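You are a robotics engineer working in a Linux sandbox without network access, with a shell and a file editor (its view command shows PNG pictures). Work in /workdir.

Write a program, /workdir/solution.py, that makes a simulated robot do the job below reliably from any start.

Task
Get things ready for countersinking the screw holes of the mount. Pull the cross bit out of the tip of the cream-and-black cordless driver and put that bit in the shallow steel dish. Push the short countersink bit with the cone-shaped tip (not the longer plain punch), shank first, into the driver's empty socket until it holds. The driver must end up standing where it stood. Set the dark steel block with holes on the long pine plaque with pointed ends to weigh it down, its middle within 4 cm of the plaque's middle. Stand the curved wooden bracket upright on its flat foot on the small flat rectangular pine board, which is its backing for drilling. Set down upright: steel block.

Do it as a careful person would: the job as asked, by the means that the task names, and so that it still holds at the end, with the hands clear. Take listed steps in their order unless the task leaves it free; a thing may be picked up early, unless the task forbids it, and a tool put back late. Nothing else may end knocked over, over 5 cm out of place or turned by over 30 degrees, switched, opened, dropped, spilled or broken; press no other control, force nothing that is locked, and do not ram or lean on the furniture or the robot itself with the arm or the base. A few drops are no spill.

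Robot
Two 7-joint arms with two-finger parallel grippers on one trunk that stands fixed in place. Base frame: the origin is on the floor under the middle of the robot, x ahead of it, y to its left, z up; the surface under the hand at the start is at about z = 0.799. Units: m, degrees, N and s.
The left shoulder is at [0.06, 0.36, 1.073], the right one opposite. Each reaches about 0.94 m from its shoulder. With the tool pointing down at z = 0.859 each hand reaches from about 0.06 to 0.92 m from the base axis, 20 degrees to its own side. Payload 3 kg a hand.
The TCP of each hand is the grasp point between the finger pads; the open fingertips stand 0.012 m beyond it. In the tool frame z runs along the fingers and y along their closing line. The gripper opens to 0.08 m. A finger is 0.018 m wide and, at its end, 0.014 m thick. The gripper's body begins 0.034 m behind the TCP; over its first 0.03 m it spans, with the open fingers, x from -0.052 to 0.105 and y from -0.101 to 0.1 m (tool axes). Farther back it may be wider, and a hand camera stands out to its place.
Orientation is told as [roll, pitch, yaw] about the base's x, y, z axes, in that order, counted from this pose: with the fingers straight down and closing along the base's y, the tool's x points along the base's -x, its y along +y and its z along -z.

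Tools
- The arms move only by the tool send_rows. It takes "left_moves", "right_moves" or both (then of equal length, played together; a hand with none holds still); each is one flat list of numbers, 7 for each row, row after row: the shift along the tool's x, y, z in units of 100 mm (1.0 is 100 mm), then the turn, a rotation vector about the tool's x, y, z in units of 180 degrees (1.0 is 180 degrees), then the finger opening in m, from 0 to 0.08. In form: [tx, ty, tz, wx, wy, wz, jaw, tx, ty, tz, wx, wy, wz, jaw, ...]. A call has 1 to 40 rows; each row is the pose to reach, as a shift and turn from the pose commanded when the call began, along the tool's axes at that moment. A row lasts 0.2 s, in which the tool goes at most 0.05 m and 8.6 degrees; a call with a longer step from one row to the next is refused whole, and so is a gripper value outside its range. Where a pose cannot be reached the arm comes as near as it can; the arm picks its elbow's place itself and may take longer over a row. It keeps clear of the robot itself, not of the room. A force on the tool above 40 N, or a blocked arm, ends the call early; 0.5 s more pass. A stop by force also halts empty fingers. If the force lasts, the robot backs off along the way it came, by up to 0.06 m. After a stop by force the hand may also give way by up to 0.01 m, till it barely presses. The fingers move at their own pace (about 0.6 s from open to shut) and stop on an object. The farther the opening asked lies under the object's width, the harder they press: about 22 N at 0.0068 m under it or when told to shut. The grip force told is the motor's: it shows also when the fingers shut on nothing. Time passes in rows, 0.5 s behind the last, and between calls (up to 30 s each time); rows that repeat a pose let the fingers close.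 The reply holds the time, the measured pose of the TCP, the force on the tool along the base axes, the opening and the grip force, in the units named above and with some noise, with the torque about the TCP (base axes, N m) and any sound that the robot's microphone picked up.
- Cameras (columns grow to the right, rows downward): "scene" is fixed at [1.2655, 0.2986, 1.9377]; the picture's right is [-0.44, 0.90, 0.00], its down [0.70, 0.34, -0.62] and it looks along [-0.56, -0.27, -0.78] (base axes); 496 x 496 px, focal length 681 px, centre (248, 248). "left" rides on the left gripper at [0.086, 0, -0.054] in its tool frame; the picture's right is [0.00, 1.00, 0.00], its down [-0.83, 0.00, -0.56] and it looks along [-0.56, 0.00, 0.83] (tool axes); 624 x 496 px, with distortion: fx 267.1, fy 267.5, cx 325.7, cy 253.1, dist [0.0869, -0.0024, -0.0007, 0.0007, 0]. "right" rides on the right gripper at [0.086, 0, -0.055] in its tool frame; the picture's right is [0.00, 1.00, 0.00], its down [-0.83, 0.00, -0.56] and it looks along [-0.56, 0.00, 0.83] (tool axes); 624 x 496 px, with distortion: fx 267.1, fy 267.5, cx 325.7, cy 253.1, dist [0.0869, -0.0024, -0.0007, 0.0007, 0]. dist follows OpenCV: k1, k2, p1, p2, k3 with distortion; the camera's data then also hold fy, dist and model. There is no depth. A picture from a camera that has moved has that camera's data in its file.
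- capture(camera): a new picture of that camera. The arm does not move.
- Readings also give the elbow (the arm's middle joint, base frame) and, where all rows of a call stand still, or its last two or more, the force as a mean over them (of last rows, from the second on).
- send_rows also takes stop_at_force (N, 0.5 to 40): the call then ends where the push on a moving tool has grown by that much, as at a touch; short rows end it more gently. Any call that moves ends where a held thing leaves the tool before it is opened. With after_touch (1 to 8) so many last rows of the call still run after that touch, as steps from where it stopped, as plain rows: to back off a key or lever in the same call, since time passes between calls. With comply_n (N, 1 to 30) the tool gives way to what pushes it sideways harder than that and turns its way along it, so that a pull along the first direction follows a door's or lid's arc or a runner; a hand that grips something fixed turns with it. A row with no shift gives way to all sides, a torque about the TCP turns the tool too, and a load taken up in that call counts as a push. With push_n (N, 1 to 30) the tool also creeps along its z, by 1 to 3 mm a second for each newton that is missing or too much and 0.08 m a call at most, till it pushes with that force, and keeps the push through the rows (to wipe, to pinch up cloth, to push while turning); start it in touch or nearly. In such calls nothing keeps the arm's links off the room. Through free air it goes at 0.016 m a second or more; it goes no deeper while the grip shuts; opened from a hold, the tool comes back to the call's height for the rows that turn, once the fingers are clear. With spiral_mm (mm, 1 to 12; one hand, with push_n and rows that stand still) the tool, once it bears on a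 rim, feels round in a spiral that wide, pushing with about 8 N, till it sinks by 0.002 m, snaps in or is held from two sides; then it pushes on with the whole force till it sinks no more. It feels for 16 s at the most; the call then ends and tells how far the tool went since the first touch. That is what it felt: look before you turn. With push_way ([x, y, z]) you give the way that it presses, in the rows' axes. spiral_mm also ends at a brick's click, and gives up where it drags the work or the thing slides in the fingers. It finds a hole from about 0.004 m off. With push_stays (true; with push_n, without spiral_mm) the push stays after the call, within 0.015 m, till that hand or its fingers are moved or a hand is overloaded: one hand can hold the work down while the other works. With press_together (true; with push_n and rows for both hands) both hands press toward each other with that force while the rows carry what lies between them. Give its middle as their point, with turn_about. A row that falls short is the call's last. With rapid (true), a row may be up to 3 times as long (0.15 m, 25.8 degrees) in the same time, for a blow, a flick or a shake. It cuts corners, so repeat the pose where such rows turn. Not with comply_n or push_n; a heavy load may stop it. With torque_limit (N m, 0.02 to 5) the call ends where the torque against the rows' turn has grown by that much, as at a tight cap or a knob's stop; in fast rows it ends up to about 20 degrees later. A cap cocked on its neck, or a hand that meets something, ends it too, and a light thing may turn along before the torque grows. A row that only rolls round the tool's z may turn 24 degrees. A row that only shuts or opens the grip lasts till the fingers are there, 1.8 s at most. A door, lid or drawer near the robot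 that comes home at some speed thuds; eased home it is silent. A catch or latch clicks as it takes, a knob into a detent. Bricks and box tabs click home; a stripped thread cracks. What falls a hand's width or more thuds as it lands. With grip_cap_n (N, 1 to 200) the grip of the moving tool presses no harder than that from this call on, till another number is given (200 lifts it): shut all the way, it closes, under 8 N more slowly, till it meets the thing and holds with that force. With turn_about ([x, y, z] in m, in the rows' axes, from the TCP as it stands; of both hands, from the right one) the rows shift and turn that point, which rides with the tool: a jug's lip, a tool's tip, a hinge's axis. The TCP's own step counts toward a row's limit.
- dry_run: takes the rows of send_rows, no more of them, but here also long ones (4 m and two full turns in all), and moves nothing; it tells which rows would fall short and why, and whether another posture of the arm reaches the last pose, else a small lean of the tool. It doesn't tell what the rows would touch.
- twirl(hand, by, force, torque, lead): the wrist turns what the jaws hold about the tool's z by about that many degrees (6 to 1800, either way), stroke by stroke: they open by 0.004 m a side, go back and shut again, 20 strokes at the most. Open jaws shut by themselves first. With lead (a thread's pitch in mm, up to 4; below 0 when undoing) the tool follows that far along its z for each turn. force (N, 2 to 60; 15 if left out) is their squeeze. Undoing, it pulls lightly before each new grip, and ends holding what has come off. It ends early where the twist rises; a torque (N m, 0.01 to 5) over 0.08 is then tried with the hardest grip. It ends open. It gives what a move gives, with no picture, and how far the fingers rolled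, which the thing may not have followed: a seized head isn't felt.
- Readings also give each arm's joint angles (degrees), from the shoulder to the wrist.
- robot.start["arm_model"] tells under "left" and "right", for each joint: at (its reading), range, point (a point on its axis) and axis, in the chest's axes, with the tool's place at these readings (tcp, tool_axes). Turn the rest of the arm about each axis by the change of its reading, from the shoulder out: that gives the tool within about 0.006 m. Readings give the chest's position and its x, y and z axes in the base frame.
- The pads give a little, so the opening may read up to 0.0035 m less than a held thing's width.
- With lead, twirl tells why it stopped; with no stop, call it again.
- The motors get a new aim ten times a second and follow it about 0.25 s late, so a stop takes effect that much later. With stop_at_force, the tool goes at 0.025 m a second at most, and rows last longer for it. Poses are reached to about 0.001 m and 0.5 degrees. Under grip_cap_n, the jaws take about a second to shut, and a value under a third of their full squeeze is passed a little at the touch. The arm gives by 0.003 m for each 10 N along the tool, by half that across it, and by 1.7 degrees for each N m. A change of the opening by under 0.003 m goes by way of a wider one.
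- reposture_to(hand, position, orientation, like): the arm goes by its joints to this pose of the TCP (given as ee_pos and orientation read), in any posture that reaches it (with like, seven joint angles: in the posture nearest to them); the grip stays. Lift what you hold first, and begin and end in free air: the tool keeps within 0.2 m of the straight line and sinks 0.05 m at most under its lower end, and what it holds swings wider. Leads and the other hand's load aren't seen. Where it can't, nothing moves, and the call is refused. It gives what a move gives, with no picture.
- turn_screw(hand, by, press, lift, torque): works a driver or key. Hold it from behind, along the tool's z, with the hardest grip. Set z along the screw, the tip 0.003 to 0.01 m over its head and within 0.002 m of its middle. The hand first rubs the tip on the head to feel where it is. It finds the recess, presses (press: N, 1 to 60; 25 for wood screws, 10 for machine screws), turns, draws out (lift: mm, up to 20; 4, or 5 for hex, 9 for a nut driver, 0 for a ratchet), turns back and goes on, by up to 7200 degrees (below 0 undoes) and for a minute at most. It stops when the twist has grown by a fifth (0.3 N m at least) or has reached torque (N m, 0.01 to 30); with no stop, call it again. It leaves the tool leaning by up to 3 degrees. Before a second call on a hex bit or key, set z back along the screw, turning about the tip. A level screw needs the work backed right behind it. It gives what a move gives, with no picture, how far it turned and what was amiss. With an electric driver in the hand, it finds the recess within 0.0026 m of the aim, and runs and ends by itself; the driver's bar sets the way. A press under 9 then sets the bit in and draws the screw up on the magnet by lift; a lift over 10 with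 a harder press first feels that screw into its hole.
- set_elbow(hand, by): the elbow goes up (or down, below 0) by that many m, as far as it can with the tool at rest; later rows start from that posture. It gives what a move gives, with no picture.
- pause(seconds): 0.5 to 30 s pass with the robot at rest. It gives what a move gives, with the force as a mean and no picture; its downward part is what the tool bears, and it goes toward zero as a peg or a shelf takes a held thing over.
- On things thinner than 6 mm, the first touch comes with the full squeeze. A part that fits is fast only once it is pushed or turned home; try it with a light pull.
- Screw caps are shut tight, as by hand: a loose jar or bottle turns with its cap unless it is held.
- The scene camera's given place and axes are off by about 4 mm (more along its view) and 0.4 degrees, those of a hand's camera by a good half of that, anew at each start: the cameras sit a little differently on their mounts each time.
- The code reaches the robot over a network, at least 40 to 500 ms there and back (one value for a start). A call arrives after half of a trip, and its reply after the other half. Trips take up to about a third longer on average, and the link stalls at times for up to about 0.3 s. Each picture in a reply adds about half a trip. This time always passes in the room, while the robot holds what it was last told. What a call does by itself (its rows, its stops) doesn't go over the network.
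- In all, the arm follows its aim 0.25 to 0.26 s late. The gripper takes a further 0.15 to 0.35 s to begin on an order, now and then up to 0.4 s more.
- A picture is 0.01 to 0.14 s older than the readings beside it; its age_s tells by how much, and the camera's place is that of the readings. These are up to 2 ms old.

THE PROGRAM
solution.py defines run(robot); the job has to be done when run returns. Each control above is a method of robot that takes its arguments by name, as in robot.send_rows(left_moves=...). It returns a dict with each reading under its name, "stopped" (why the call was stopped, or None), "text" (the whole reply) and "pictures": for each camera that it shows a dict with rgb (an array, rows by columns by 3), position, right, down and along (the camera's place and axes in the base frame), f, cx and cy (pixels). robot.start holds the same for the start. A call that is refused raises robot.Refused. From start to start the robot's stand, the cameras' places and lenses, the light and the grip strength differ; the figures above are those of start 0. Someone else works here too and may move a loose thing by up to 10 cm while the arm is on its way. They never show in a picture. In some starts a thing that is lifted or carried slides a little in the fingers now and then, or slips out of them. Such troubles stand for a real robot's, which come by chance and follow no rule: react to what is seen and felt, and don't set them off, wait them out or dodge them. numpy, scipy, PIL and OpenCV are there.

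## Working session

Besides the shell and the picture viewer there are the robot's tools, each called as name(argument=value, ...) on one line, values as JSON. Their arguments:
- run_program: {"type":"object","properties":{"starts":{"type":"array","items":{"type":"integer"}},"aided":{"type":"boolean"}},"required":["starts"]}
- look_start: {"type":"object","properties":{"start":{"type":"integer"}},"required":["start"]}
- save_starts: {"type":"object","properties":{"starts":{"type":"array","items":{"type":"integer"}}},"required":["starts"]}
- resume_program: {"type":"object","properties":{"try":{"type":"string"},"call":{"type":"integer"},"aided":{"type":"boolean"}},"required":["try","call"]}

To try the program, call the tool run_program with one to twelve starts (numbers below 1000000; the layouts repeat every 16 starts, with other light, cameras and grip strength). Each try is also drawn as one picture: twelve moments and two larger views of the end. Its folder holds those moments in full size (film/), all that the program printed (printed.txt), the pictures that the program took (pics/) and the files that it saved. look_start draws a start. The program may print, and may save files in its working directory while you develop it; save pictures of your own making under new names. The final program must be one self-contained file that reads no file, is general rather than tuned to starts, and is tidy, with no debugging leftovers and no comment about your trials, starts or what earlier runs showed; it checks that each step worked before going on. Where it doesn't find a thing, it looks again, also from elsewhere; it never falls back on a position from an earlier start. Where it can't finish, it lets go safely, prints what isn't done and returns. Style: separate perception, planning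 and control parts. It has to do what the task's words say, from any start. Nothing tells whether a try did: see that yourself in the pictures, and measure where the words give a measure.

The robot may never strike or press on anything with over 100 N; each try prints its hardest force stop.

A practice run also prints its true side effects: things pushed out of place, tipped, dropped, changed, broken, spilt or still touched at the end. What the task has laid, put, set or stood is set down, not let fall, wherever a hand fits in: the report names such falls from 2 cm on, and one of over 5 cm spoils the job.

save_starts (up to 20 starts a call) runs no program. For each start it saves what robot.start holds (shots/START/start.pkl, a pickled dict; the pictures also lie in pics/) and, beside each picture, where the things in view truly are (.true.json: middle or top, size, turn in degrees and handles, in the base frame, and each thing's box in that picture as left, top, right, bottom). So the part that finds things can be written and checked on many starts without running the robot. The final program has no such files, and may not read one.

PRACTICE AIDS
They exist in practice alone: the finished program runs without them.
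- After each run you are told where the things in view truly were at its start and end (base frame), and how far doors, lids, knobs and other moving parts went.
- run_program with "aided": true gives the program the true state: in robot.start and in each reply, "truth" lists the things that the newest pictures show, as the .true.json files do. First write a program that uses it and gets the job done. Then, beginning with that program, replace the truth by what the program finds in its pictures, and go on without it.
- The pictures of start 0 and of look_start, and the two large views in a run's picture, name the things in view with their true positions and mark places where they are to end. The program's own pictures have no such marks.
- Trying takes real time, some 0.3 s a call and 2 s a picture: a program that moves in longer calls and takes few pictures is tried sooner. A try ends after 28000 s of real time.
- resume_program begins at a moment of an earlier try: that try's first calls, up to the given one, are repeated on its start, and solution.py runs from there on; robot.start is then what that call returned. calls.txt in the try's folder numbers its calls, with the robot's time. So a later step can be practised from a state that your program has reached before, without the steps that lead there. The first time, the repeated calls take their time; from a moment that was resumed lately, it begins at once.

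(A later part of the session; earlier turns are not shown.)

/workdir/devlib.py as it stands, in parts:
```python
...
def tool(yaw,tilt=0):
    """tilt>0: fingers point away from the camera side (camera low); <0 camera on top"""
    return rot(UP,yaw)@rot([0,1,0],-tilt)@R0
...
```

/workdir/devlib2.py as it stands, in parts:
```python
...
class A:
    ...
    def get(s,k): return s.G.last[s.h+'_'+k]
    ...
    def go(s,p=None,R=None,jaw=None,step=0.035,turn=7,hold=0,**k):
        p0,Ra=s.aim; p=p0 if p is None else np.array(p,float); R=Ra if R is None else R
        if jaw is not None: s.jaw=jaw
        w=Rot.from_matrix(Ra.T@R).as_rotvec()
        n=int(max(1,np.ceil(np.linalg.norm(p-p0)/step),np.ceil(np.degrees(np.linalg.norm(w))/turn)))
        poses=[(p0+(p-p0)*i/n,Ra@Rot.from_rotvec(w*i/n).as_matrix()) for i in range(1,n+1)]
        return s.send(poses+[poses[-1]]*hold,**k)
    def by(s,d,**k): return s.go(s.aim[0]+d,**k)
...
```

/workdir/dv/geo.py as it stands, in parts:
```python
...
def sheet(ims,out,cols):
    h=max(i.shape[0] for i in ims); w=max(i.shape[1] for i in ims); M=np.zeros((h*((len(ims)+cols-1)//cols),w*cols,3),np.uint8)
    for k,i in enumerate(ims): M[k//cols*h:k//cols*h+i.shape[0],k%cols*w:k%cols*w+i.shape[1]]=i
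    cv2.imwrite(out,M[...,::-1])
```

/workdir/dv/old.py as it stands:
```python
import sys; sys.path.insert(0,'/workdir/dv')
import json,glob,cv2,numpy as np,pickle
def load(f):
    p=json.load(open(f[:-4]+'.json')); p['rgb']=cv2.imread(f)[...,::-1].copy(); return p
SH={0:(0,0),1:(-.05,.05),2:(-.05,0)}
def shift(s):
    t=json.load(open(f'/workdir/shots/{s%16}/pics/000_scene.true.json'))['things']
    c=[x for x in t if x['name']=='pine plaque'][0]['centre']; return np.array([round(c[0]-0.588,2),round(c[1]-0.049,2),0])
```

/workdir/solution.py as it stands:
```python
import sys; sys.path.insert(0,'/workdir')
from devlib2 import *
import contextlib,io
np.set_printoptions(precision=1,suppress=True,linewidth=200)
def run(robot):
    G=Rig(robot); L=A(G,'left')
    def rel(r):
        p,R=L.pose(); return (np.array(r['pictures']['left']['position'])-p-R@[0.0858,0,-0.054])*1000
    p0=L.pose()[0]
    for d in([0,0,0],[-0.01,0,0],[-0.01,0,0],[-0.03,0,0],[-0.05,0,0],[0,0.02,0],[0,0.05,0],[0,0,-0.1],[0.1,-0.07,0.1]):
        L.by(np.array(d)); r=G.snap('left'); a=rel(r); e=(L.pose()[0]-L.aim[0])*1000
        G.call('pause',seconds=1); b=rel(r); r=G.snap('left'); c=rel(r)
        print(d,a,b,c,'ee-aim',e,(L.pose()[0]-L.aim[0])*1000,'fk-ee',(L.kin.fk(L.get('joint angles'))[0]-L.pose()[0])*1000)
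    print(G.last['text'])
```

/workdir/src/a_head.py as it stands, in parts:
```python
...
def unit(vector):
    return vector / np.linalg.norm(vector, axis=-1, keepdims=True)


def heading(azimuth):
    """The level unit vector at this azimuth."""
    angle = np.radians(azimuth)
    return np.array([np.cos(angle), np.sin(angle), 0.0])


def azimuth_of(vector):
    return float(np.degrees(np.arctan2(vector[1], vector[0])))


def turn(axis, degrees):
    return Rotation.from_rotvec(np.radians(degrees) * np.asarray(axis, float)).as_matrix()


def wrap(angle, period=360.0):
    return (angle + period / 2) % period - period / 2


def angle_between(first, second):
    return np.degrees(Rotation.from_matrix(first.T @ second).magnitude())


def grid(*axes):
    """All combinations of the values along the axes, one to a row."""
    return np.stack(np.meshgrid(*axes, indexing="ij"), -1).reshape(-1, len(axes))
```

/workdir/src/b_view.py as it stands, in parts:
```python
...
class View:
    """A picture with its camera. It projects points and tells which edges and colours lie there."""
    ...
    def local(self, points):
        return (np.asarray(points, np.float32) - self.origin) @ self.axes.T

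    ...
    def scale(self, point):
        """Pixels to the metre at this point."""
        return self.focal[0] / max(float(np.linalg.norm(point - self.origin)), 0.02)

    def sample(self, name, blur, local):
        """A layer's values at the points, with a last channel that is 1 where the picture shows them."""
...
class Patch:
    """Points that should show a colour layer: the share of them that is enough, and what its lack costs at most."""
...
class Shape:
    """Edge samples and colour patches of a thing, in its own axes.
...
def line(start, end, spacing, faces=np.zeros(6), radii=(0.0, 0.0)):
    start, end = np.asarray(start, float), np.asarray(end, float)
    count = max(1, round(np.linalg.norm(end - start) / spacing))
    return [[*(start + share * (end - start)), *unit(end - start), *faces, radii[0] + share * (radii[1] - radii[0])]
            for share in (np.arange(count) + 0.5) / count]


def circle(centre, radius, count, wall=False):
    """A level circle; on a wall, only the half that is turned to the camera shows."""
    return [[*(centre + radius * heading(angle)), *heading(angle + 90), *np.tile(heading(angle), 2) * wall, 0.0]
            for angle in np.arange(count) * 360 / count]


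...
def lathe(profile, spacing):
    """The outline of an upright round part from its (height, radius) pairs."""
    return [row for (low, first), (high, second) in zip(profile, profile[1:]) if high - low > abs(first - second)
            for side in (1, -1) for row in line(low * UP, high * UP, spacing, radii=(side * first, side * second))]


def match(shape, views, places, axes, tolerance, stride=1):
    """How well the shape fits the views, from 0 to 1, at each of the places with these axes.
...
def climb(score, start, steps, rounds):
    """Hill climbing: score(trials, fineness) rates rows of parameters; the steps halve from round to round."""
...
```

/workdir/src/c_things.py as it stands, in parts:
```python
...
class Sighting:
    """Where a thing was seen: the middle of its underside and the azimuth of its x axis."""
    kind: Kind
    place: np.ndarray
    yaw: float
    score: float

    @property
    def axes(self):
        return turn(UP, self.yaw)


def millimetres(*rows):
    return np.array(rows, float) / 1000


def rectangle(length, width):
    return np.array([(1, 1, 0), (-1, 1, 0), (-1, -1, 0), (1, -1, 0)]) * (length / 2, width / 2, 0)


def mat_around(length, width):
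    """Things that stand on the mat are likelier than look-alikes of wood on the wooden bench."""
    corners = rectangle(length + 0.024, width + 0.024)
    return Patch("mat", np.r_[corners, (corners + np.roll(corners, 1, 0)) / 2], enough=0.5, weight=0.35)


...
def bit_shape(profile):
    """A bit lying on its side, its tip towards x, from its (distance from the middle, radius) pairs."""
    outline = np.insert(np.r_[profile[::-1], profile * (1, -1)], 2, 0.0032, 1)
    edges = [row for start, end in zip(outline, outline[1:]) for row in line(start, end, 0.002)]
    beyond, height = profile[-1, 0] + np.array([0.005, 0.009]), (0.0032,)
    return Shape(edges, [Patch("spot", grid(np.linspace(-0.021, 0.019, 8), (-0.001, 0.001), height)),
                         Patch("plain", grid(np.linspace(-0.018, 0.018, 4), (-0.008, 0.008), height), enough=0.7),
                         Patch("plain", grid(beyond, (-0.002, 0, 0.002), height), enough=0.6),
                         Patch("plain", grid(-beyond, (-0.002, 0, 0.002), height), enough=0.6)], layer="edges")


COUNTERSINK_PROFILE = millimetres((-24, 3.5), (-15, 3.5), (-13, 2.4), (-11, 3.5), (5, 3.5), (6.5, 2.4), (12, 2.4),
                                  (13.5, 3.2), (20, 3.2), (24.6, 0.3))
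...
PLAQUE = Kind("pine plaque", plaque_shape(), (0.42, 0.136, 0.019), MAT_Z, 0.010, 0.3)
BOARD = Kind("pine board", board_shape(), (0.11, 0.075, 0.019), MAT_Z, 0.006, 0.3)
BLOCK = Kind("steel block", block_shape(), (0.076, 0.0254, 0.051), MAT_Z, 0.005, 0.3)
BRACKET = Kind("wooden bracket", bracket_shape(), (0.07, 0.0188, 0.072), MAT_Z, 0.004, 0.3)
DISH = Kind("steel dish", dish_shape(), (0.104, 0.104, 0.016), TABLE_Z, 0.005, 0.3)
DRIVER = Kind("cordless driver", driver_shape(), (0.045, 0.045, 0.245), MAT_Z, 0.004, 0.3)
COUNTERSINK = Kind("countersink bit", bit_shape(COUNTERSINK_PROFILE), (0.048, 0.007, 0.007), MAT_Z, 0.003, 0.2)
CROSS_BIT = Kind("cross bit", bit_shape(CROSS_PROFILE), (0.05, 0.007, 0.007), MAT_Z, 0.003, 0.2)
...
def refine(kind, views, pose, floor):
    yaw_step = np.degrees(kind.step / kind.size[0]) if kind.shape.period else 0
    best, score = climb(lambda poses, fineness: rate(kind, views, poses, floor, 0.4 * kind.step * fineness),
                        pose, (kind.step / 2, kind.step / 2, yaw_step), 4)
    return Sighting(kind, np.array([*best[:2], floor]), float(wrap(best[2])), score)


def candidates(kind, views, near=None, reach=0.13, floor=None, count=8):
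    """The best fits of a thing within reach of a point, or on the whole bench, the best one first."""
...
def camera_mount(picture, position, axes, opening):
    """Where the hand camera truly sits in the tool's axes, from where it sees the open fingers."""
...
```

View /workdir/start0/pics/000_scene.png

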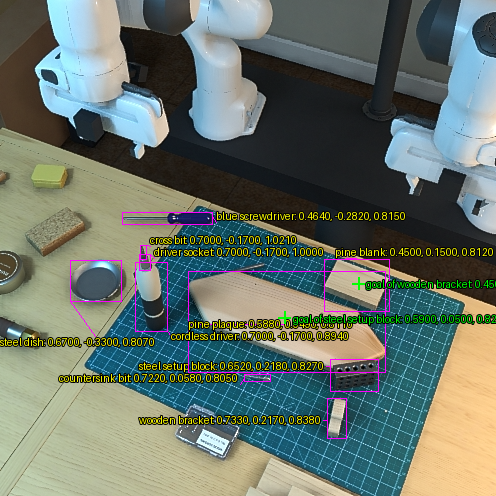

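View /workdir/start0/pics/000_left.png

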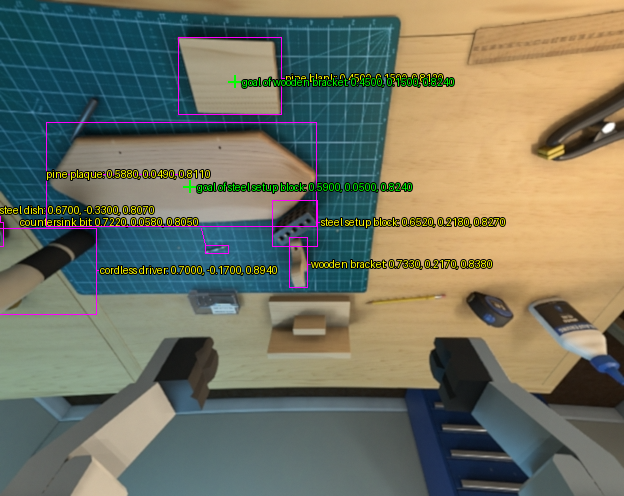

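View /workdir/start0/pics/000_right.png

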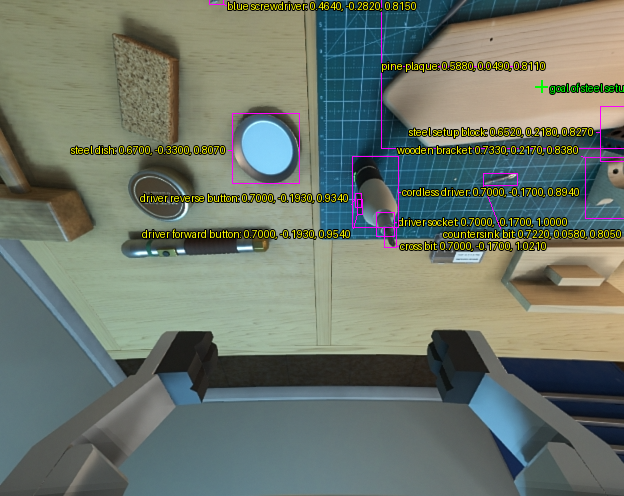

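```bash
cd /workdir && python3 -c "
import pickle,sys,numpy as np
sys.path.insert(0,'dv')
from geo import *
d=pickle.load(open('geo2.pkl','rb'))
for k,v in d.items():
    if k!='start': print(k,v['hand'],np.round(v['pose'][0],3),np.round(v['pose'][1][:,2],2),list(v.keys()))
sheet([d[f'drv{i}']['pic']['rgb'] for i in range(9)],'view/drv.png',3)
"; ls runs/013_start12 runs/014_start12 runs/014_start12/pics runs/012_start12/pics | head -120
```

```text
jawL0.04 left [0.647 0.264 1.199] [ 0.  0. -1.] ['pic', 'truth', 'pose', 'jaw', 'hand']
jawR0.04 right [ 0.521 -0.236  1.155] [ 0.  0. -1.] ['pic', 'truth', 'pose', 'jaw', 'hand']
jawL0.0 left [0.647 0.264 1.199] [ 0.  0. -1.] ['pic', 'truth', 'pose', 'jaw', 'hand']
jawR0.0 right [ 0.521 -0.236  1.155] [ 0.  0. -1.] ['pic', 'truth', 'pose', 'jaw', 'hand']
jawL0.08 left [0.647 0.264 1.199] [ 0.  0. -1.] ['pic', 'truth', 'pose', 'jaw', 'hand']
jawR0.08 right [ 0.521 -0.236  1.155] [ 0.  0. -1.] ['pic', 'truth', 'pose', 'jaw', 'hand']
plaque left [0.609 0.048 1.077] [-0.26  0.   -0.97] ['pic', 'truth', 'pose', 'jaw', 'hand']
bracket top left [0.743 0.229 0.918] [-0.34 -0.06 -0.94] ['pic', 'truth', 'pose', 'jaw', 'hand']
bracket side left [0.679 0.232 0.92 ] [ 0.03 -0.17 -0.99] ['pic', 'truth', 'pose', 'jaw', 'hand']
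bit left [0.685 0.006 0.84 ] [-0.12  0.41 -0.91] ['pic', 'truth', 'pose', 'jaw', 'hand']
dish right [ 0.683 -0.349  0.917] [-0.34 -0.   -0.94] ['pic', 'truth', 'pose', 'jaw', 'hand']
drv0 right [ 0.57  -0.308  1.15 ] [ 0.5   0.86 -0.  ] ['pic', 'truth', 'pose', 'jaw', 'hand']
drv1 right [ 0.589 -0.274  1.03 ] [0.5  0.87 0.  ] ['pic', 'truth', 'pose', 'jaw', 'hand']
drv2 right [ 0.59  -0.274  0.95 ] [0.5  0.87 0.  ] ['pic', 'truth', 'pose', 'jaw', 'hand']
drv3 right [ 0.65 -0.29  0.95] [-0.  1. -0.] ['pic', 'truth', 'pose', 'jaw', 'hand']
drv4 right [ 0.625 -0.214  0.95 ] [ 0.5   0.86 -0.  ] ['pic', 'truth', 'pose', 'jaw', 'hand']
drv5 right [ 0.65 -0.17  0.96] [ 0.5   0.87 -0.  ] ['pic', 'truth', 'pose', 'jaw', 'hand']
drv6 right [ 0.649 -0.17   0.925] [0.5  0.87 0.  ] ['pic', 'truth', 'pose', 'jaw', 'hand']
drv7 right [ 0.629 -0.205  1.028] [ 0.5   0.86 -0.  ] ['pic', 'truth', 'pose', 'jaw', 'hand']
drv8 right [ 0.647 -0.177  1.027] [ 0.5   0.87 -0.  ] ['pic', 'truth', 'pose', 'jaw', 'hand']
runs/012_start12/pics:
000_left.json
000_left.png
000_right.json
000_right.png
000_scene.json
000_scene.png
012_left.json
012_left.png
014_left.json
014_left.png
032_right.json
032_right.png
038_right.json
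038_right.png
042_right.json
042_right.png
043_right.json
043_right.png
049_right.json
049_right.png
055_left.json
055_left.png
057_left.json
057_left.png
065_left.json
065_left.png
069_left.json
069_left.png
071_left.json
071_left.png
074_left.json
074_left.png
077_left.json
077_left.png
084_right.json
084_right.png
086_right.json
086_right.png
093_right.json
093_right.png
094_left.json
094_left.png
102_right.json
102_right.png
103_left.json
103_left.png
106_left.json
106_left.png
121_left.json
121_left.png
123_left.json
123_left.png
127_left.json
127_left.png
129_left.json
129_left.png
131_left.json
131_left.png
133_left.json
133_left.png
134_left.json
134_left.png
140_left.json
140_left.png
142_left.json
142_left.png
144_left.json
144_left.png
148_left.json
148_left.png
150_left.json
150_left.png
152_left.json
152_left.png
154_left.json
154_left.png
155_left.json
155_left.png
161_left.json
161_left.png
162_scene.json
162_scene.png

runs/013_start12:
calls.txt
film
film.png
pics
printed.txt
solution.py

runs/014_start12:
calls.txt
film
film.png
pics
printed.txt
solution.py

runs/014_start12/pics:
110_right.json
110_right.png
118_right.json
118_right.png
120_right.json
120_right.png
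122_right.json
122_right.png
124_right.json
124_right.png
126_right.json
126_right.png
129_right.json
129_right.png
135_right.json
135_right.png
138_right.json
138_right.png
140_right.json
```

View /workdir/view/drv.png

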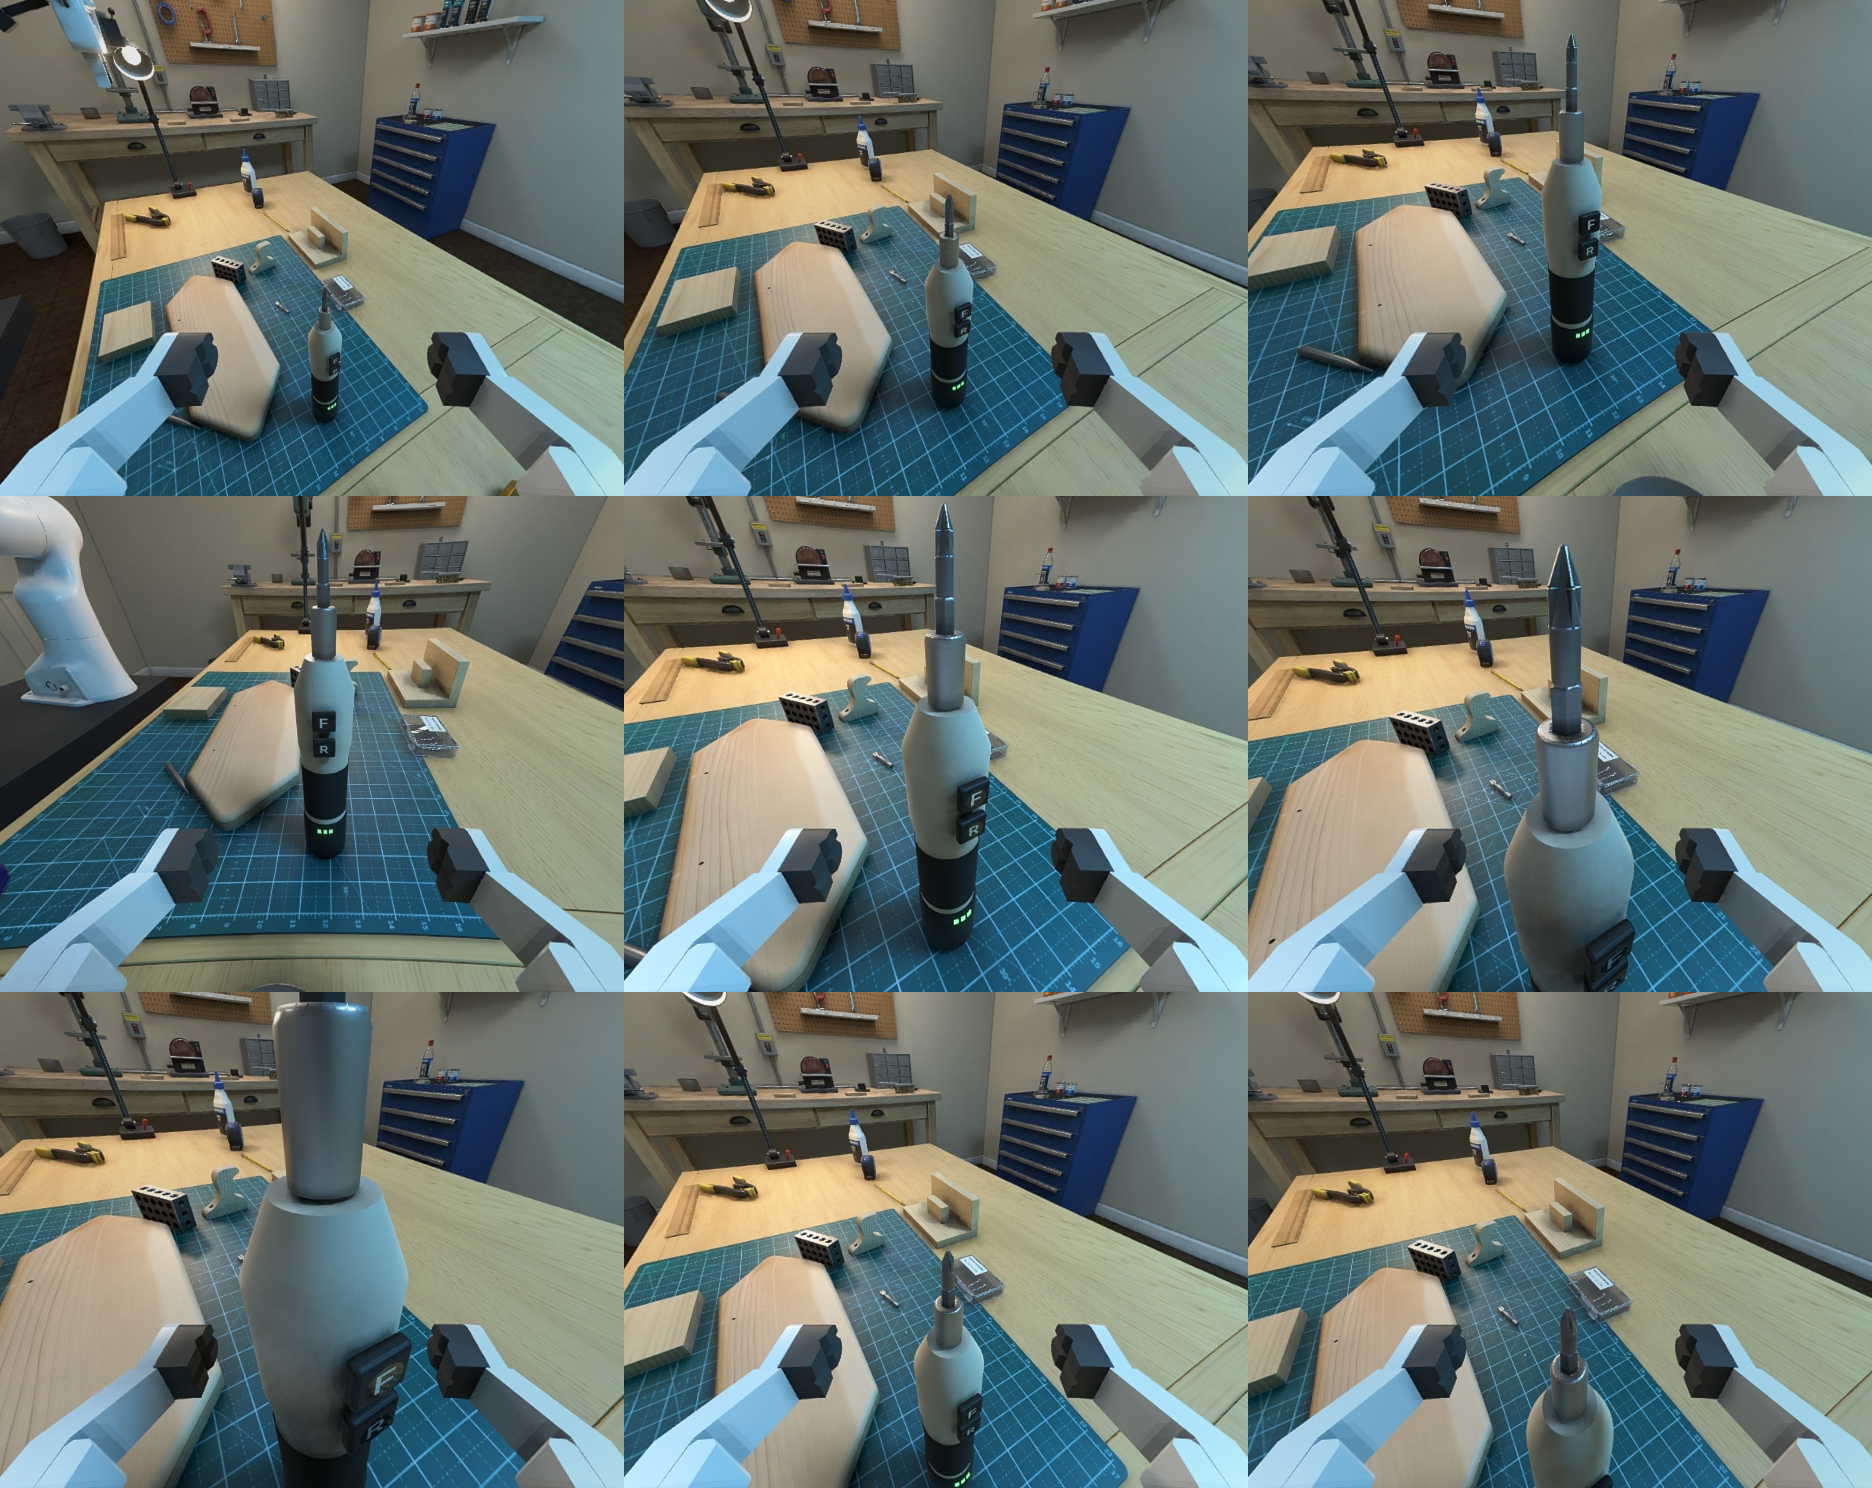

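```bash
cd /workdir && python3 -c "
import pickle,sys,numpy as np,glob
sys.path.insert(0,'dv')
from geo import *
from old import load
fs=['runs/012_start12/pics/093_right.png','runs/012_start12/pics/094_left.png','runs/012_start12/pics/102_right.png','runs/012_start12/pics/103_left.png','runs/012_start12/pics/038_right.png','runs/012_start12/pics/042_right.png']
sheet([load(f)['rgb'] for f in fs],'view/drv.png',3)
"
```

```text
(no output)
```

View /workdir/view/drv.png

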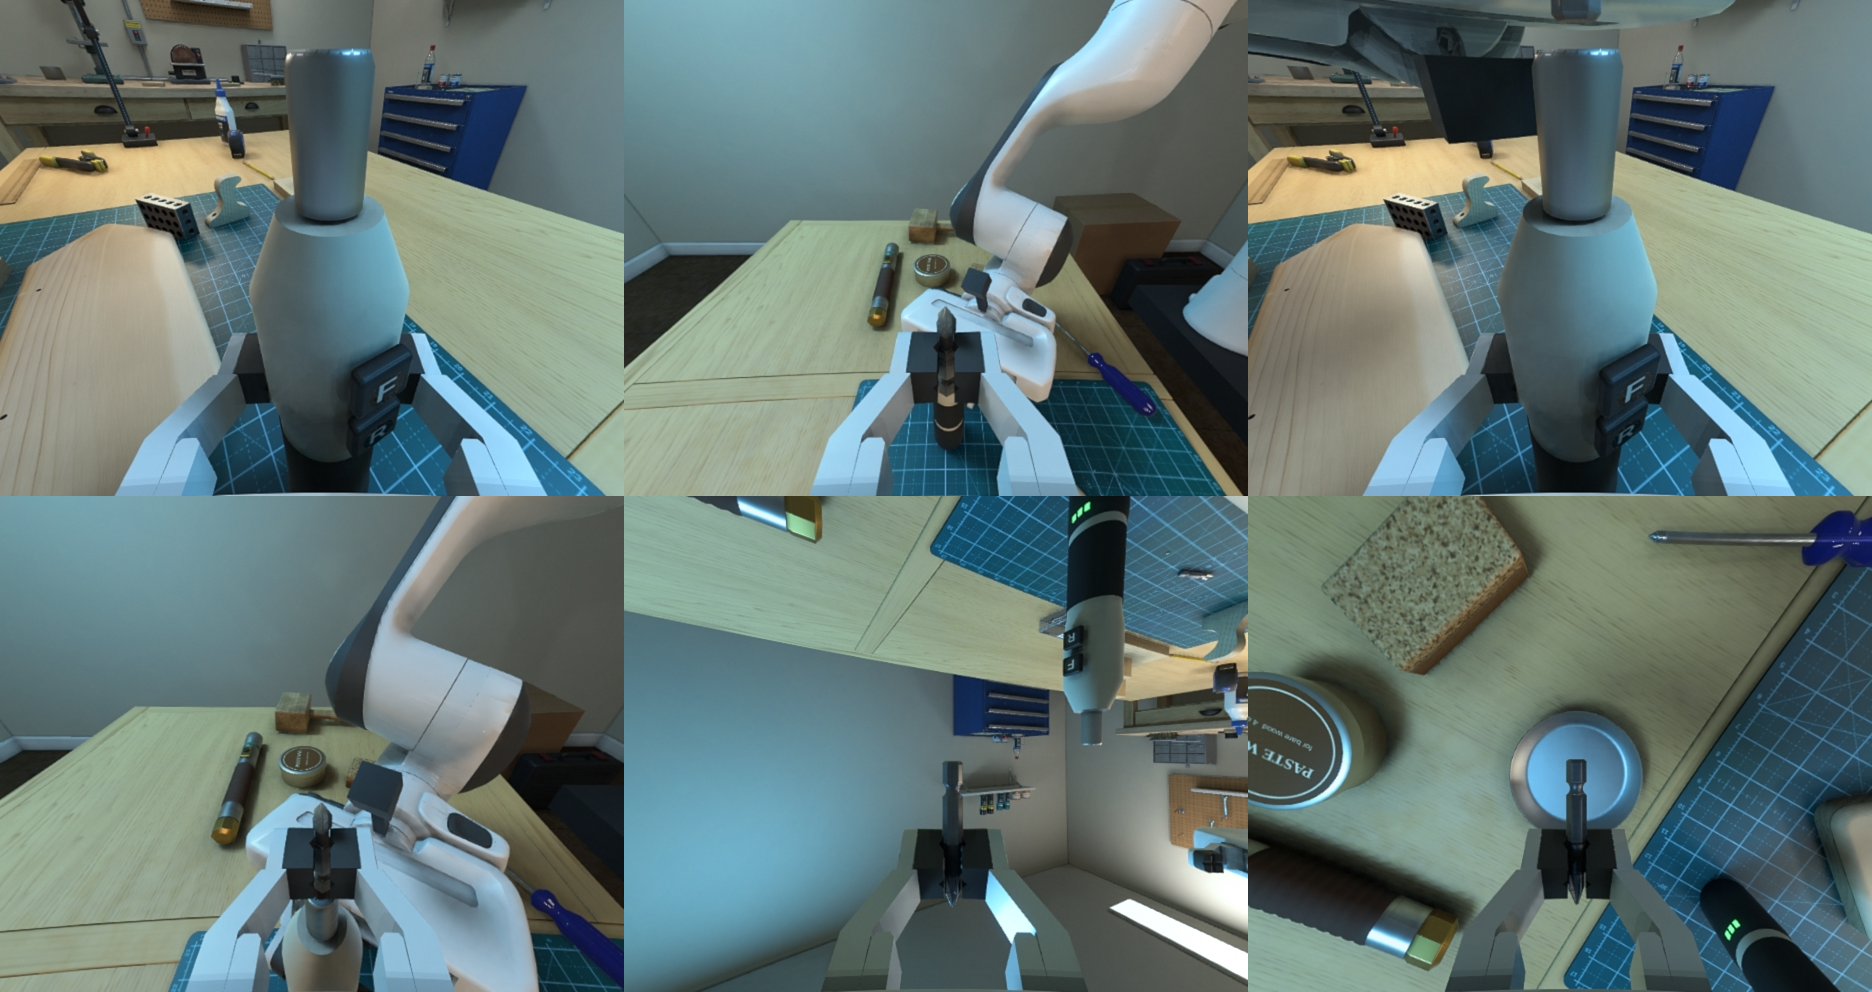

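```bash
cd /workdir && cat runs/014_start12/solution.py; cat runs/014_start12/printed.txt | cut -c1-220 | head -70; ls runs/014_start12 runs/012_start12; cat runs/012_start12/log.txt 2>/dev/null | cut -c1-260 | head -70
```

```text
import sys; sys.path.insert(0,'/workdir')
from devlib2 import *
import contextlib,io
def run(robot):
    robot.start.setdefault('arm_model',pickle.load(open('/workdir/shots/12/start.pkl','rb'))['arm_model'])
    G=Rig(robot); L=A(G,'left'); out=[]
    def st():
        r=G.snap('right'); r2=G.snap('scene') if not truth(r,'countersink bit') else r
        b=truth(r2,'countersink bit'); s=truth(r,'driver socket')
        return b['yaw'],s['now'],b['centre'][2],b['tilt']
    with contextlib.redirect_stdout(io.StringIO()) as f:
        p,R=L.pose(); C=p+R@[0,0,0.009]; z0=p[2]; az0=-90
        def pose(az,h,off=(0,0)):
            R=side(az); return np.array([C[0]+off[0],C[1]+off[1],z0+h])-R@[0,0,0.009],R
        az=-90
        for off,push in(((0,0),3),((0.0005,0),3),((0,0.0008),3),((0,0),8),((0.0006,0.0006),8)):
            L.go(*pose(az,0.022),step=0.004)
            y,s,_,_=st(); rel=(y-90-s+30)%60-30   # misalignment at the present azimuth
            a0=az-rel
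            while a0>-50: a0-=60
            while a0<-110: a0+=60
            sgn=1 if a0<-80 else -1
            a1=a0+sgn*20
            L.fine(*pose(a1,0.022,off),turn=4)
            L.go(*pose(a1,0.016,off),stop_at_force=2,step=0.002)
            log=[(a1,st(),round(L.pose()[0][2]-z0,4))]
            for k in range(1,8):
                az=a1-sgn*5*k; p,R=pose(az,0,off); p[2]=L.aim[0][2]
                r=L.go(p,R,turn=2.5,push_n=push,push_way=[-1,0,0])
                L.aim=(np.r_[p[:2],L.pose()[0][2]],R)
                log.append((az,st(),round(L.pose()[0][2]-z0,4),L.get('opening')))
                if L.pose()[0][2]<z0+0.014: break
            out.append((off,push,a0,log))
    for o in out:
        print(o[:3]); print('   ',[(round(l[0]),round((l[1][0]-90-l[1][1]+30)%60-30),l[1][1],l[2]*1000) for l in o[3]],o[3][-1][3])
((0, 0), 3, -89.2)
    [(-69, 19, -0.2, np.float64(18.2)), (-74, 15, -0.6, np.float64(18.1)), (-79, 11, -0.7, np.float64(17.9)), (-84, 6, -0.7, np.float64(14.9)), (-89, 1, -0.7, np.float64(11.9))] 0.0065
((0.0005, 0), 3, -89.9)
    [(-70, 20, -0.7, np.float64(18.1)), (-75, 15, -0.7, np.float64(15.0)), (-80, 10, -0.7, np.float64(12.5))] 0.0065
((0, 0.0008), 3, -89.60000000000001)
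    [(-70, 20, -0.7, np.float64(18.0)), (-75, 15, -0.7, np.float64(15.100000000000001)), (-80, 10, -0.7, np.float64(12.200000000000001))] 0.0065
((0, 0), 8, -89.30000000000001)
    [(-69, 21, -0.7, np.float64(18.1)), (-74, 18, -4.1, np.float64(18.0)), (-79, 18, -8.8, np.float64(18.0)), (-84, 17, -13.2, np.float64(18.0)), (-89, 17, -17.6, np.float64(17.8)), (-94, 15, -21.2, np.float64(17.9)), (-
((0.0006, 0.0006), 8, -58.80000000000001)
    [(-79, -20, -30.5, np.float64(18.0)), (-74, -18, -26.8, np.float64(17.9)), (-69, -13, -26.8, np.float64(7.4))] 0.0065
runs/012_start12:
calls.txt
film
film.png
log.txt
pics
printed.txt
solution.py

runs/014_start12:
calls.txt
film
film.png
pics
printed.txt
solution.py
   repost 3 right [-100.   18.  133.  143.   57.  -12.  -65.] [-102.3, 17.5, 133.9, 143.7, 52.9, -11.8, -61.0] None []
   repost 3 left [-55.  34.  90. 125. 121.  30.  17.] [-55.0, 32.8, 89.0, 124.7, 121.4, 30.9, 17.7] None []
pre1 16.1 cordless driver [0.65, -0.12, 0.894] -90.0 0 
pre2 17.6 cordless driver [0.65, -0.12, 0.894] -90.0 0 
   fine [1.5, 0.4, 0.4, 0.5]
   fine [1.2, 0.6, 0.5, 0.6]
   ! right 33.5 [ 0.6498 -0.1197  1.0635] [-0.0001  0.0002  0.0001]  ['heard: pop'] [-42.0, 21.5, 74.2, 132.7, 38.8, -20.1, -53.6]
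   33.5 cross bit [0.65, -0.119, 1.052] -90.0 0 
     HELD pulled cross bit [9.1 0.5 7. ] 0.0064 28.8
   39.8 cross bit [0.6, -0.279, 1.048] -90.0 0 
     HELD carry cross bit [ 9.2 -0.3  7.8] 0.0064 29.5
   repost 2 right [ 13.  26.  -2. 101.  -7.  76. -16.] [12.8, 25.9, -2.3, 101.6, -7.5, 76.3, -16.2] None []
   44.9 cross bit [0.609, -0.286, 0.927] -65.0 81 
     HELD turned cross bit [10.1  0.4  7.7] 0.0064 28.8
pre 44.9 steel dish [0.62, -0.28, 0.807] -90.0 0 
   ! right 48.0 [ 0.6193 -0.28    0.8179] [-0.0007  0.      0.0129] stopped in row 1 (right hand): the force on the tool changed by as much as was asked; the commanded pose now l [] [12.4, 36.3, -2.0, 103.0, -7.8, 64.5, -14.7]
laid 50.6 cross bit [0.608, -0.286, 0.807] -60.0 90 
   repost 3 left [  4.  20.  22.  85.  -8.  76. -47.] [4.2, 20.4, 22.2, 84.5, -7.7, 76.7, -47.1] None []
pre0 58.6 countersink bit [0.672, 0.108, 0.805] 101.0 90 
pre1 61.0 countersink bit [0.672, 0.108, 0.805] 101.0 90 
   fine [1.1, 0.6, 0.6, 0.6]
pre2 66.3 countersink bit [0.672, 0.108, 0.805] 101.0 90 
   ! left 68.3 [0.67   0.1116 0.8144] [-0.0003 -0.0003  0.0053] stopped in row 6 (left hand): the force on the tool changed by as much as was asked; the commanded pose now li [] [7.2, 40.6, 16.3, 101.2, -16.3, 40.4, -41.8]
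   69.8 countersink bit [0.672, 0.108, 0.806] 44.0 90 
     HELD grip countersink bit [-3.7  0.4  8.4] 0.0064 29.5
   71.4 countersink bit [0.671, 0.108, 0.836] 45.0 90 
     HELD lift1 countersink bit [-3.9 -0.2  8.6] 0.0064 28.4
   74.0 countersink bit [0.671, 0.109, 1.126] 40.0 90 
     HELD lift2 countersink bit [-2.9 -0.7  8.4] 0.0063 29.1
   repost 2 left [-27.  29.  52. 106.  85.  60.  52.] [-26.6, 28.5, 51.3, 106.4, 84.9, 60.7, 52.1] None []
   79.0 countersink bit [0.65, -0.009, 1.128] 117.0 0 
     HELD turned countersink bit [-2.2  0.1  9. ] 0.0059 29.4
   repost 3 right [-34. -10.  28. 143. 110.  76.  44.] [-32.2, -10.1, 26.5, 143.3, 110.1, 76.1, 44.3] None []
pre1 85.9 cordless driver [0.65, -0.12, 0.894] -90.0 0 
   ! right 87.3 [ 0.6242 -0.1707  0.9254] [0.0042 0.0013 0.0004]  [] [-23.6, 27.6, 27.3, 130.8, 115.1, 67.9, 15.7]
pre2 87.3 cordless driver [0.65, -0.12, 0.894] -90.0 0 
   fine [2.5, 1.5, 1.3, 0.2]
sock 92.6 driver socket [0.65, -0.12, 1.0] None None 
   92.6 countersink bit [0.65, -0.009, 1.128] 118.0 0 
     HELD before countersink bit [-2.2 -0.1  9. ] 0.0059 28.9
   fine [0.5, 0.8, 0.8, 0.7]
   ! left 116.7 [ 0.6487 -0.11    1.0228] [-0.0007  0.001  -0.0213] stopped in row 3 (left hand): it sank and bears again, or is held from two sides; the commanded pose is now th ['the left tool went since the first touch: [-0.0008, 0.0011, 0.0001]'] [-10.0, 4
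   116.7 countersink bit [0.649, -0.119, 1.02] 120.0 0 
     HELD in countersink bit [-2.9 -0.4  8.9] 0.0059 28.9
   ! right 121.6 [ 0.6492 -0.1203  0.9253] [-0.0038 -0.0015 -0.0008]  [] [-18.6, 31.6, 29.2, 124.4, 119.3, 62.6, 15.0]
   repost 3 right [  8. -22.  -5. 122.  -2.  79.   3.] [7.1, -22.0, -4.9, 122.6, -1.9, 79.1, 2.8] None []
   repost 2 left [ -8. -11.  17. 119.   3.  72. -47.] [-10.1, -11.6, 19.1, 119.1, 3.9, 71.8, -47.6] None []
pre0 136.9 steel setup block [0.602, 0.268, 0.827] -55.0 0 
pre1 138.4 steel setup block [0.602, 0.268, 0.827] -55.0 0 
pre2 140.8 steel setup block [0.602, 0.268, 0.827] -55.0 0 
   142.9 steel setup block [0.601, 0.267, 0.827] -55.0 0 
     HELD grip steel setup block [-0.7 -0.6  9.1] 0.0252 29.0
   144.3 steel setup block [0.601, 0.268, 0.867] -55.0 0 
     HELD lift steel setup block [-0.5  0.   8.8] 0.0252 29.0
     F [0.4, 1.1, -4.7] [0.0, 0.01, 0.03]
   146.7 steel setup block [0.539, 0.099, 0.866] -1.0 0 
     HELD carry steel setup block [-0.3  0.   8.2] 0.0252 28.6
pre 146.7 pine plaque [0.538, 0.099, 0.811] -90.0 0 
   ! left 149.7 [0.5394 0.0992 0.855 ] [0.0014 0.0002 0.01  ] stopped in row 1 (left hand): the force on the tool changed by as much as was asked; the commanded pose now li [] [17.1, 19.9, 11.1, 128.2, -7.0, 32.4, 33.3]
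set 152.9 steel setup block [0.539, 0.099, 0.846] 0.0 0 
pre0 155.2 wooden bracket [0.683, 0.267, 0.838] 11.0 0 
pre1 156.6 wooden bracket [0.683, 0.267, 0.838] 11.0 0 
pre2 158.6 wooden bracket [0.683, 0.267, 0.838] 11.0 0 
   160.2 wooden bracket [0.682, 0.268, 0.838] 11.0 1 
     HELD grip wooden bracket [ 0.2 -0.6 18.8] 0.0186 28.8
   161.7 wooden bracket [0.682, 0.267, 0.878] 11.0 1 
     HELD lift wooden bracket [-0.8 -0.2 18.5] 0.0186 29.4
     F [-0.1, 0.5, -0.1] [-0.01, 0.02, -0.02]
   164.9 wooden bracket [0.399, 0.202, 0.878] 0.0 0 
     HELD carry wooden bracket [-0.4 -0.1 18.7] 0.0186 29.1
```

```bash
cd /workdir && python3 - <<'EOF'
s=open('src/c_things.py').read()
s=s.replace('''    @property
    def axes(self):
        return turn(UP, self.yaw)
''','''    @property
    def axes(self):
        return turn(UP, self.yaw)

    @property
    def top(self):
        return self.place[2] + self.kind.size[2]

    def distance(self, point):
        """The level distance of a point from the middle."""
        return float(np.linalg.norm((point - self.place)[:2]))

    def covers(self, point):
        return bool(np.all(abs((point - self.place) @ self.axes)[:2] < np.array(self.kind.size[:2]) / 2))
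''')
s=s.replace('''                         Patch("plain", grid(-beyond, (-0.002, 0, 0.002), height), enough=0.6)], layer="edges")''',
'''                         Patch("plain", grid(-beyond, (-0.002, 0, 0.002), height), enough=0.6),
                         mat_around(0.05, 0.007)], layer="edges")''')
open('src/c_things.py','w').write(s)
EOF
cat > src/d_close.py <<'EOF'


SOCKET_HEIGHT = 0.2122
SOCKET_DEPTH = 0.018
NOSE = Shape(lathe(millimetres((-26, 7.5), (-1.5, 7.5)), 0.002) + lathe(millimetres((-47, 20.1), (-28, 12.3)), 0.003)
             + circle(-0.0006 * UP, 0.007, 16) + circle(-0.0272 * UP, 0.0075, 16, wall=True), layer="edges")
SHANK = Shape(lathe(millimetres((0.5, 3.4), (8.5, 3.4)), 0.001) + lathe(millimetres((13, 3.4), (18, 3.4)), 0.001)
              + circle(0.0002 * UP, 0.0032, 16, wall=True), layer="edges")
STANDING_BIT = Shape(lathe(millimetres((3, 3.4), (11, 3.4)), 0.001), layer="edges")


def fit_closely(score, spans, step):
    """The best parameters within the spans round zero: first on a grid, then by climbing."""
    trials = grid(*[np.arange(-span, span + size / 2, size) for span, size in zip(spans, step)])
    scores = np.concatenate([score(part, 1) for part in np.array_split(trials, len(trials) // 6000 + 1)])
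    return climb(score, trials[scores.argmax()], np.array(step) / 2, 4)


def socket_rim(views, guess):
    """The middle of the rim of the driver's socket, and how well it fits."""
    def score(shifts, fineness):
        return match(NOSE, views, guess + shifts, np.eye(3), 0.0006 * fineness)

    shift, fit = fit_closely(score, (0.008, 0.008, 0.003), (0.001, 0.001, 0.001))
    return guess + shift, fit


def socket_is_filled(view, rim):
    def score(shifts, fineness):
        return match(STANDING_BIT, [view], rim + shifts, np.eye(3), 0.0003 * fineness)

    return fit_closely(score, (0.001, 0.001, 0), (0.0005, 0.0005, 0.0005))[1] > 0.4


def shank_in_hand(views, poses, guess):
    """The end of a bit held tip up, in the tool's axes, its lean about the closing line, and how well that fits.

    The views come from the other hand's camera, one for each of the poses of the tool.
    """
    def score(trials, fineness):
        leans = Rotation.from_euler("y", 90 + trials[:, 3:], degrees=True).as_matrix()
        return np.mean([match(SHANK, [view], position + (guess + trials[:, :3]) @ axes.T, axes @ leans,
                              0.0006 * fineness) for view, (position, axes) in zip(views, poses)], 0)

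    best, fit = fit_closely(score, (0.008, 0.003, 0.006, 8), (0.001, 0.001, 0.001, 4))
    return guess + best[:3], best[3], fit


def button_azimuth(views, driver):
    """The side of the driver that its two dark buttons are on, or None where they are turned away."""
    azimuths = np.arange(-180, 180, 5)
    outward = np.array([heading(azimuth) for azimuth in azimuths])
    points = driver.place + 0.024 * outward[:, None] + np.outer((0.128, 0.136, 0.148, 0.156), UP)
    darkness = np.zeros(len(azimuths))
    for view in views:
        facing = outward @ unit(view.origin - driver.place - 0.14 * UP) > 0.2
        lightness = view.sample("colour", 0.003 * view.scale(points[0, 0]), view.local(points))[..., 0].mean(1)
        darkness = np.maximum(darkness, facing * (np.median(lightness[facing]) - lightness))
    return float(azimuths[darkness.argmax()]) if darkness.max() > 0.4 else None


class Scene:
    """The things on the bench as they were last seen."""

    def __init__(self):
        self.things = {}

    def floor_at(self, kind, place):
        """The height that a thing of this kind would stand at there."""
        supports = [] if kind in (PLAQUE, BOARD) else [self.things.get(PLAQUE), self.things.get(BOARD)]
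        return max([kind.floor] + [support.top for support in supports if support and support.covers(place)])

    def sightings(self, kind, views, near=None, reach=0.13):
        """Whatever looks like the thing, on the bench or on one of the boards, the likeliest first."""
        found = candidates(kind, views, near, reach)
        if near is not None and kind not in (PLAQUE, BOARD, DISH, DRIVER):
            found += candidates(kind, views, near, reach, kind.floor + BOARD.size[2], 4)
        found = [sighting for sighting in found if sighting.score > 0.75 * kind.least
                 and abs(sighting.place[2] - self.floor_at(kind, sighting.place)) < 0.005]
        return sorted(found, key=lambda sighting: -sighting.score)

    def recognise(self, kind, views, near=None, reach=0.13):
        """Note and return the thing if the views show it beyond doubt."""
        found = self.sightings(kind, views, near, reach)
        if not found or found[0].score < kind.least:
            return None
        self.things[kind] = found[0]
        return found[0]
EOF
cat > src/e_plan.py <<'EOF'


# ======================================================================================================================
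# Planning
# ======================================================================================================================

TRAVEL_Z = 1.15
CLEARANCE = 0.018
DOWNWARD_POSTURE = np.array([0.0, 30, 0, 110, 0, 50, 0])
LEVEL_POSTURE = np.array([-30.0, 50, 55, 100, 95, 40, 25])


def downward(yaw, lean=0.0):
    """Tool axes with the fingers down; a lean of 90 degrees lays them level with the camera on top."""
    return turn(UP, yaw) @ turn((0, 1, 0), lean) @ TOOL_DOWN


def level(azimuth):
    """Tool axes with the fingers level and pointing to this azimuth."""
    return downward(azimuth + 180, 90)


def is_level(axes):
    return axes[2, 2] > -0.7


def between(start, end, count):
    """So many poses in even steps from one pose to another, the last one included."""
    rotation = Rotation.from_matrix(start[1].T @ end[1]).as_rotvec()
    return [(start[0] + share * (end[0] - start[0]), start[1] @ Rotation.from_rotvec(share * rotation).as_matrix())
            for share in np.arange(1, count + 1) / count]


class Kinematics:
    """The joints of one arm."""

    def __init__(self, start, side):
        model, chest, axes = start["arm_model"][side], np.array(start["chest position"]), np.array(start["chest axes"])
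        self.sign = 1 if side == "left" else -1
        self.zero = np.array(model["at"])
        self.low, self.high = np.array(model["range"], float).T + [[4], [-4]]
        self.points, self.axes = chest + np.array(model["point"]) @ axes, unit(np.array(model["axis"]) @ axes)
        self.tool = chest + np.array(model["tcp"]) @ axes, (np.array(model["tool_axes"]) @ axes).T

    def forward(self, joints):
        """The tool's position and axes, and a point and the axis of each joint."""
        rotation, offset, points, axes = np.eye(3), np.zeros(3), [], []
        for point, axis, angle in zip(self.points, self.axes, np.radians(joints - self.zero)):
            points.append(rotation @ point + offset)
            axes.append(rotation @ axis)
            rotation = rotation @ cv2.Rodrigues(axis * angle)[0]
            offset = points[-1] - rotation @ point
        return rotation @ self.tool[0] + offset, rotation @ self.tool[1], np.array(points), np.array(axes)

    def solve(self, position, axes, joints):
        """Joint angles for a pose, found from the given ones and away from the limits; None if out of reach.

        Without axes, the position alone counts.
        """
        for _ in range(80):
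            point, frame, points, directions = self.forward(joints)
            error, jacobian = position - point, np.cross(directions, point - points).T
            if axes is not None:
                error = np.r_[error, 0.3 * Rotation.from_matrix(axes @ frame.T).as_rotvec()]
                jacobian = np.r_[jacobian, 0.3 * directions.T]
            step = jacobian.T @ np.linalg.solve(jacobian @ jacobian.T + 1e-3 * np.eye(len(error)), error)
            if axes is not None:
                strain = (2 * joints - self.low - self.high) / (self.high - self.low)
                step -= (np.eye(7) - np.linalg.pinv(jacobian) @ jacobian) @ (0.3 * strain ** 5)
            largest = np.degrees(abs(step).max())
            joints = np.clip(joints + np.degrees(step) * 12 / max(largest, 12), self.low, self.high)
            if largest < 0.1:
                break
        return joints if np.linalg.norm(error) < 0.002 else None

    def posture(self, position, axes):
        """The joint angles, with the elbow up and out, in which the arm works at a pose; None if out of reach."""
        if is_level(axes):
            return self.solve(position, axes, LEVEL_POSTURE)
        roll = wrap(self.sign * azimuth_of(-axes[:, 0]) + 45) - 45
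        return self.solve(position, axes, np.clip(DOWNWARD_POSTURE + roll * np.eye(7)[6], self.low, self.high))

    def hops(self, start, end):
        """Joint angles in short steps from one posture to another, with the tool's point on a straight line."""
        first, last = self.forward(start)[0], self.forward(end)[0]
        count = int(np.ceil(abs(end - start).max() / 40))
        steps = [self.solve(first + share * (last - first), None, start + share * (end - start))
                 for share in np.arange(1, count) / count]
        return [joints for joints in steps if joints is not None] + [end]

    def forearm(self, joints):
        """Spheres (centre and radius) round the wrist and the forearm."""
        points = self.forward(joints)[2]
        return np.insert(np.linspace(points[5], points[3], 5), 3, 0.065, 1)


def hand_spheres(opening):
    """Spheres (centre in the tool's axes and radius) round the fingers, the gripper's body and the camera."""
    fingers = [(0, side * (opening / 2 + 0.007), depth, 0.011) for side in (1, -1) for depth in (0.001, -0.02)]
    body = [(0, y, -0.066, 0.033) for y in np.linspace(-0.07, 0.07, 7)]
    rest = [(0.08, 0, -0.06, 0.028), (-0.025, 0, -0.09, 0.03), (0, 0, -0.13, 0.05), (0, 0, -0.2, 0.06)]
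    return np.array(fingers + body + rest)


def thing_spheres(thing, position, axes):
    """Spheres along the underside of a thing, in the axes of the tool that takes it up at this pose."""
    length, width, _ = thing.kind.size
    centres = thing.place + width / 2 * UP + np.outer(np.linspace(-0.5, 0.5, 5), (length - width) * thing.axes[:, 0])
    return np.insert((centres - position) @ axes, 3, width / 2, 1)


def placed(spheres, position, axes):
    return np.c_[position + spheres[:, :3] @ axes.T, spheres[:, 3]]


def clearance(spheres, things):
    """The least distance between the spheres and the boxes round the things."""
    least = np.inf
    for thing in things:
        half = np.array(thing.kind.size) / 2
        beyond = np.maximum(abs((spheres[:, :3] - thing.place - half * UP) @ thing.axes) - half, 0)
        least = min(least, (np.linalg.norm(beyond, axis=1) - spheres[:, 3]).min())
    return least


def room(model, pose, opening, things):
    """How much room the hand and the forearm have at a pose, up to what is ample; -1 if it is out of reach."""
    joints = model.posture(*pose)
    if joints is None:
        return -1.0
    return min(CLEARANCE, clearance(np.r_[placed(hand_spheres(opening), *pose), model.forearm(joints)], things))


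def cruise_height(start, end, spheres, things):
    """The lowest height at which the tool, with these spheres, gets across from one pose to the other."""
    path = [start] + between(start, end, 24)
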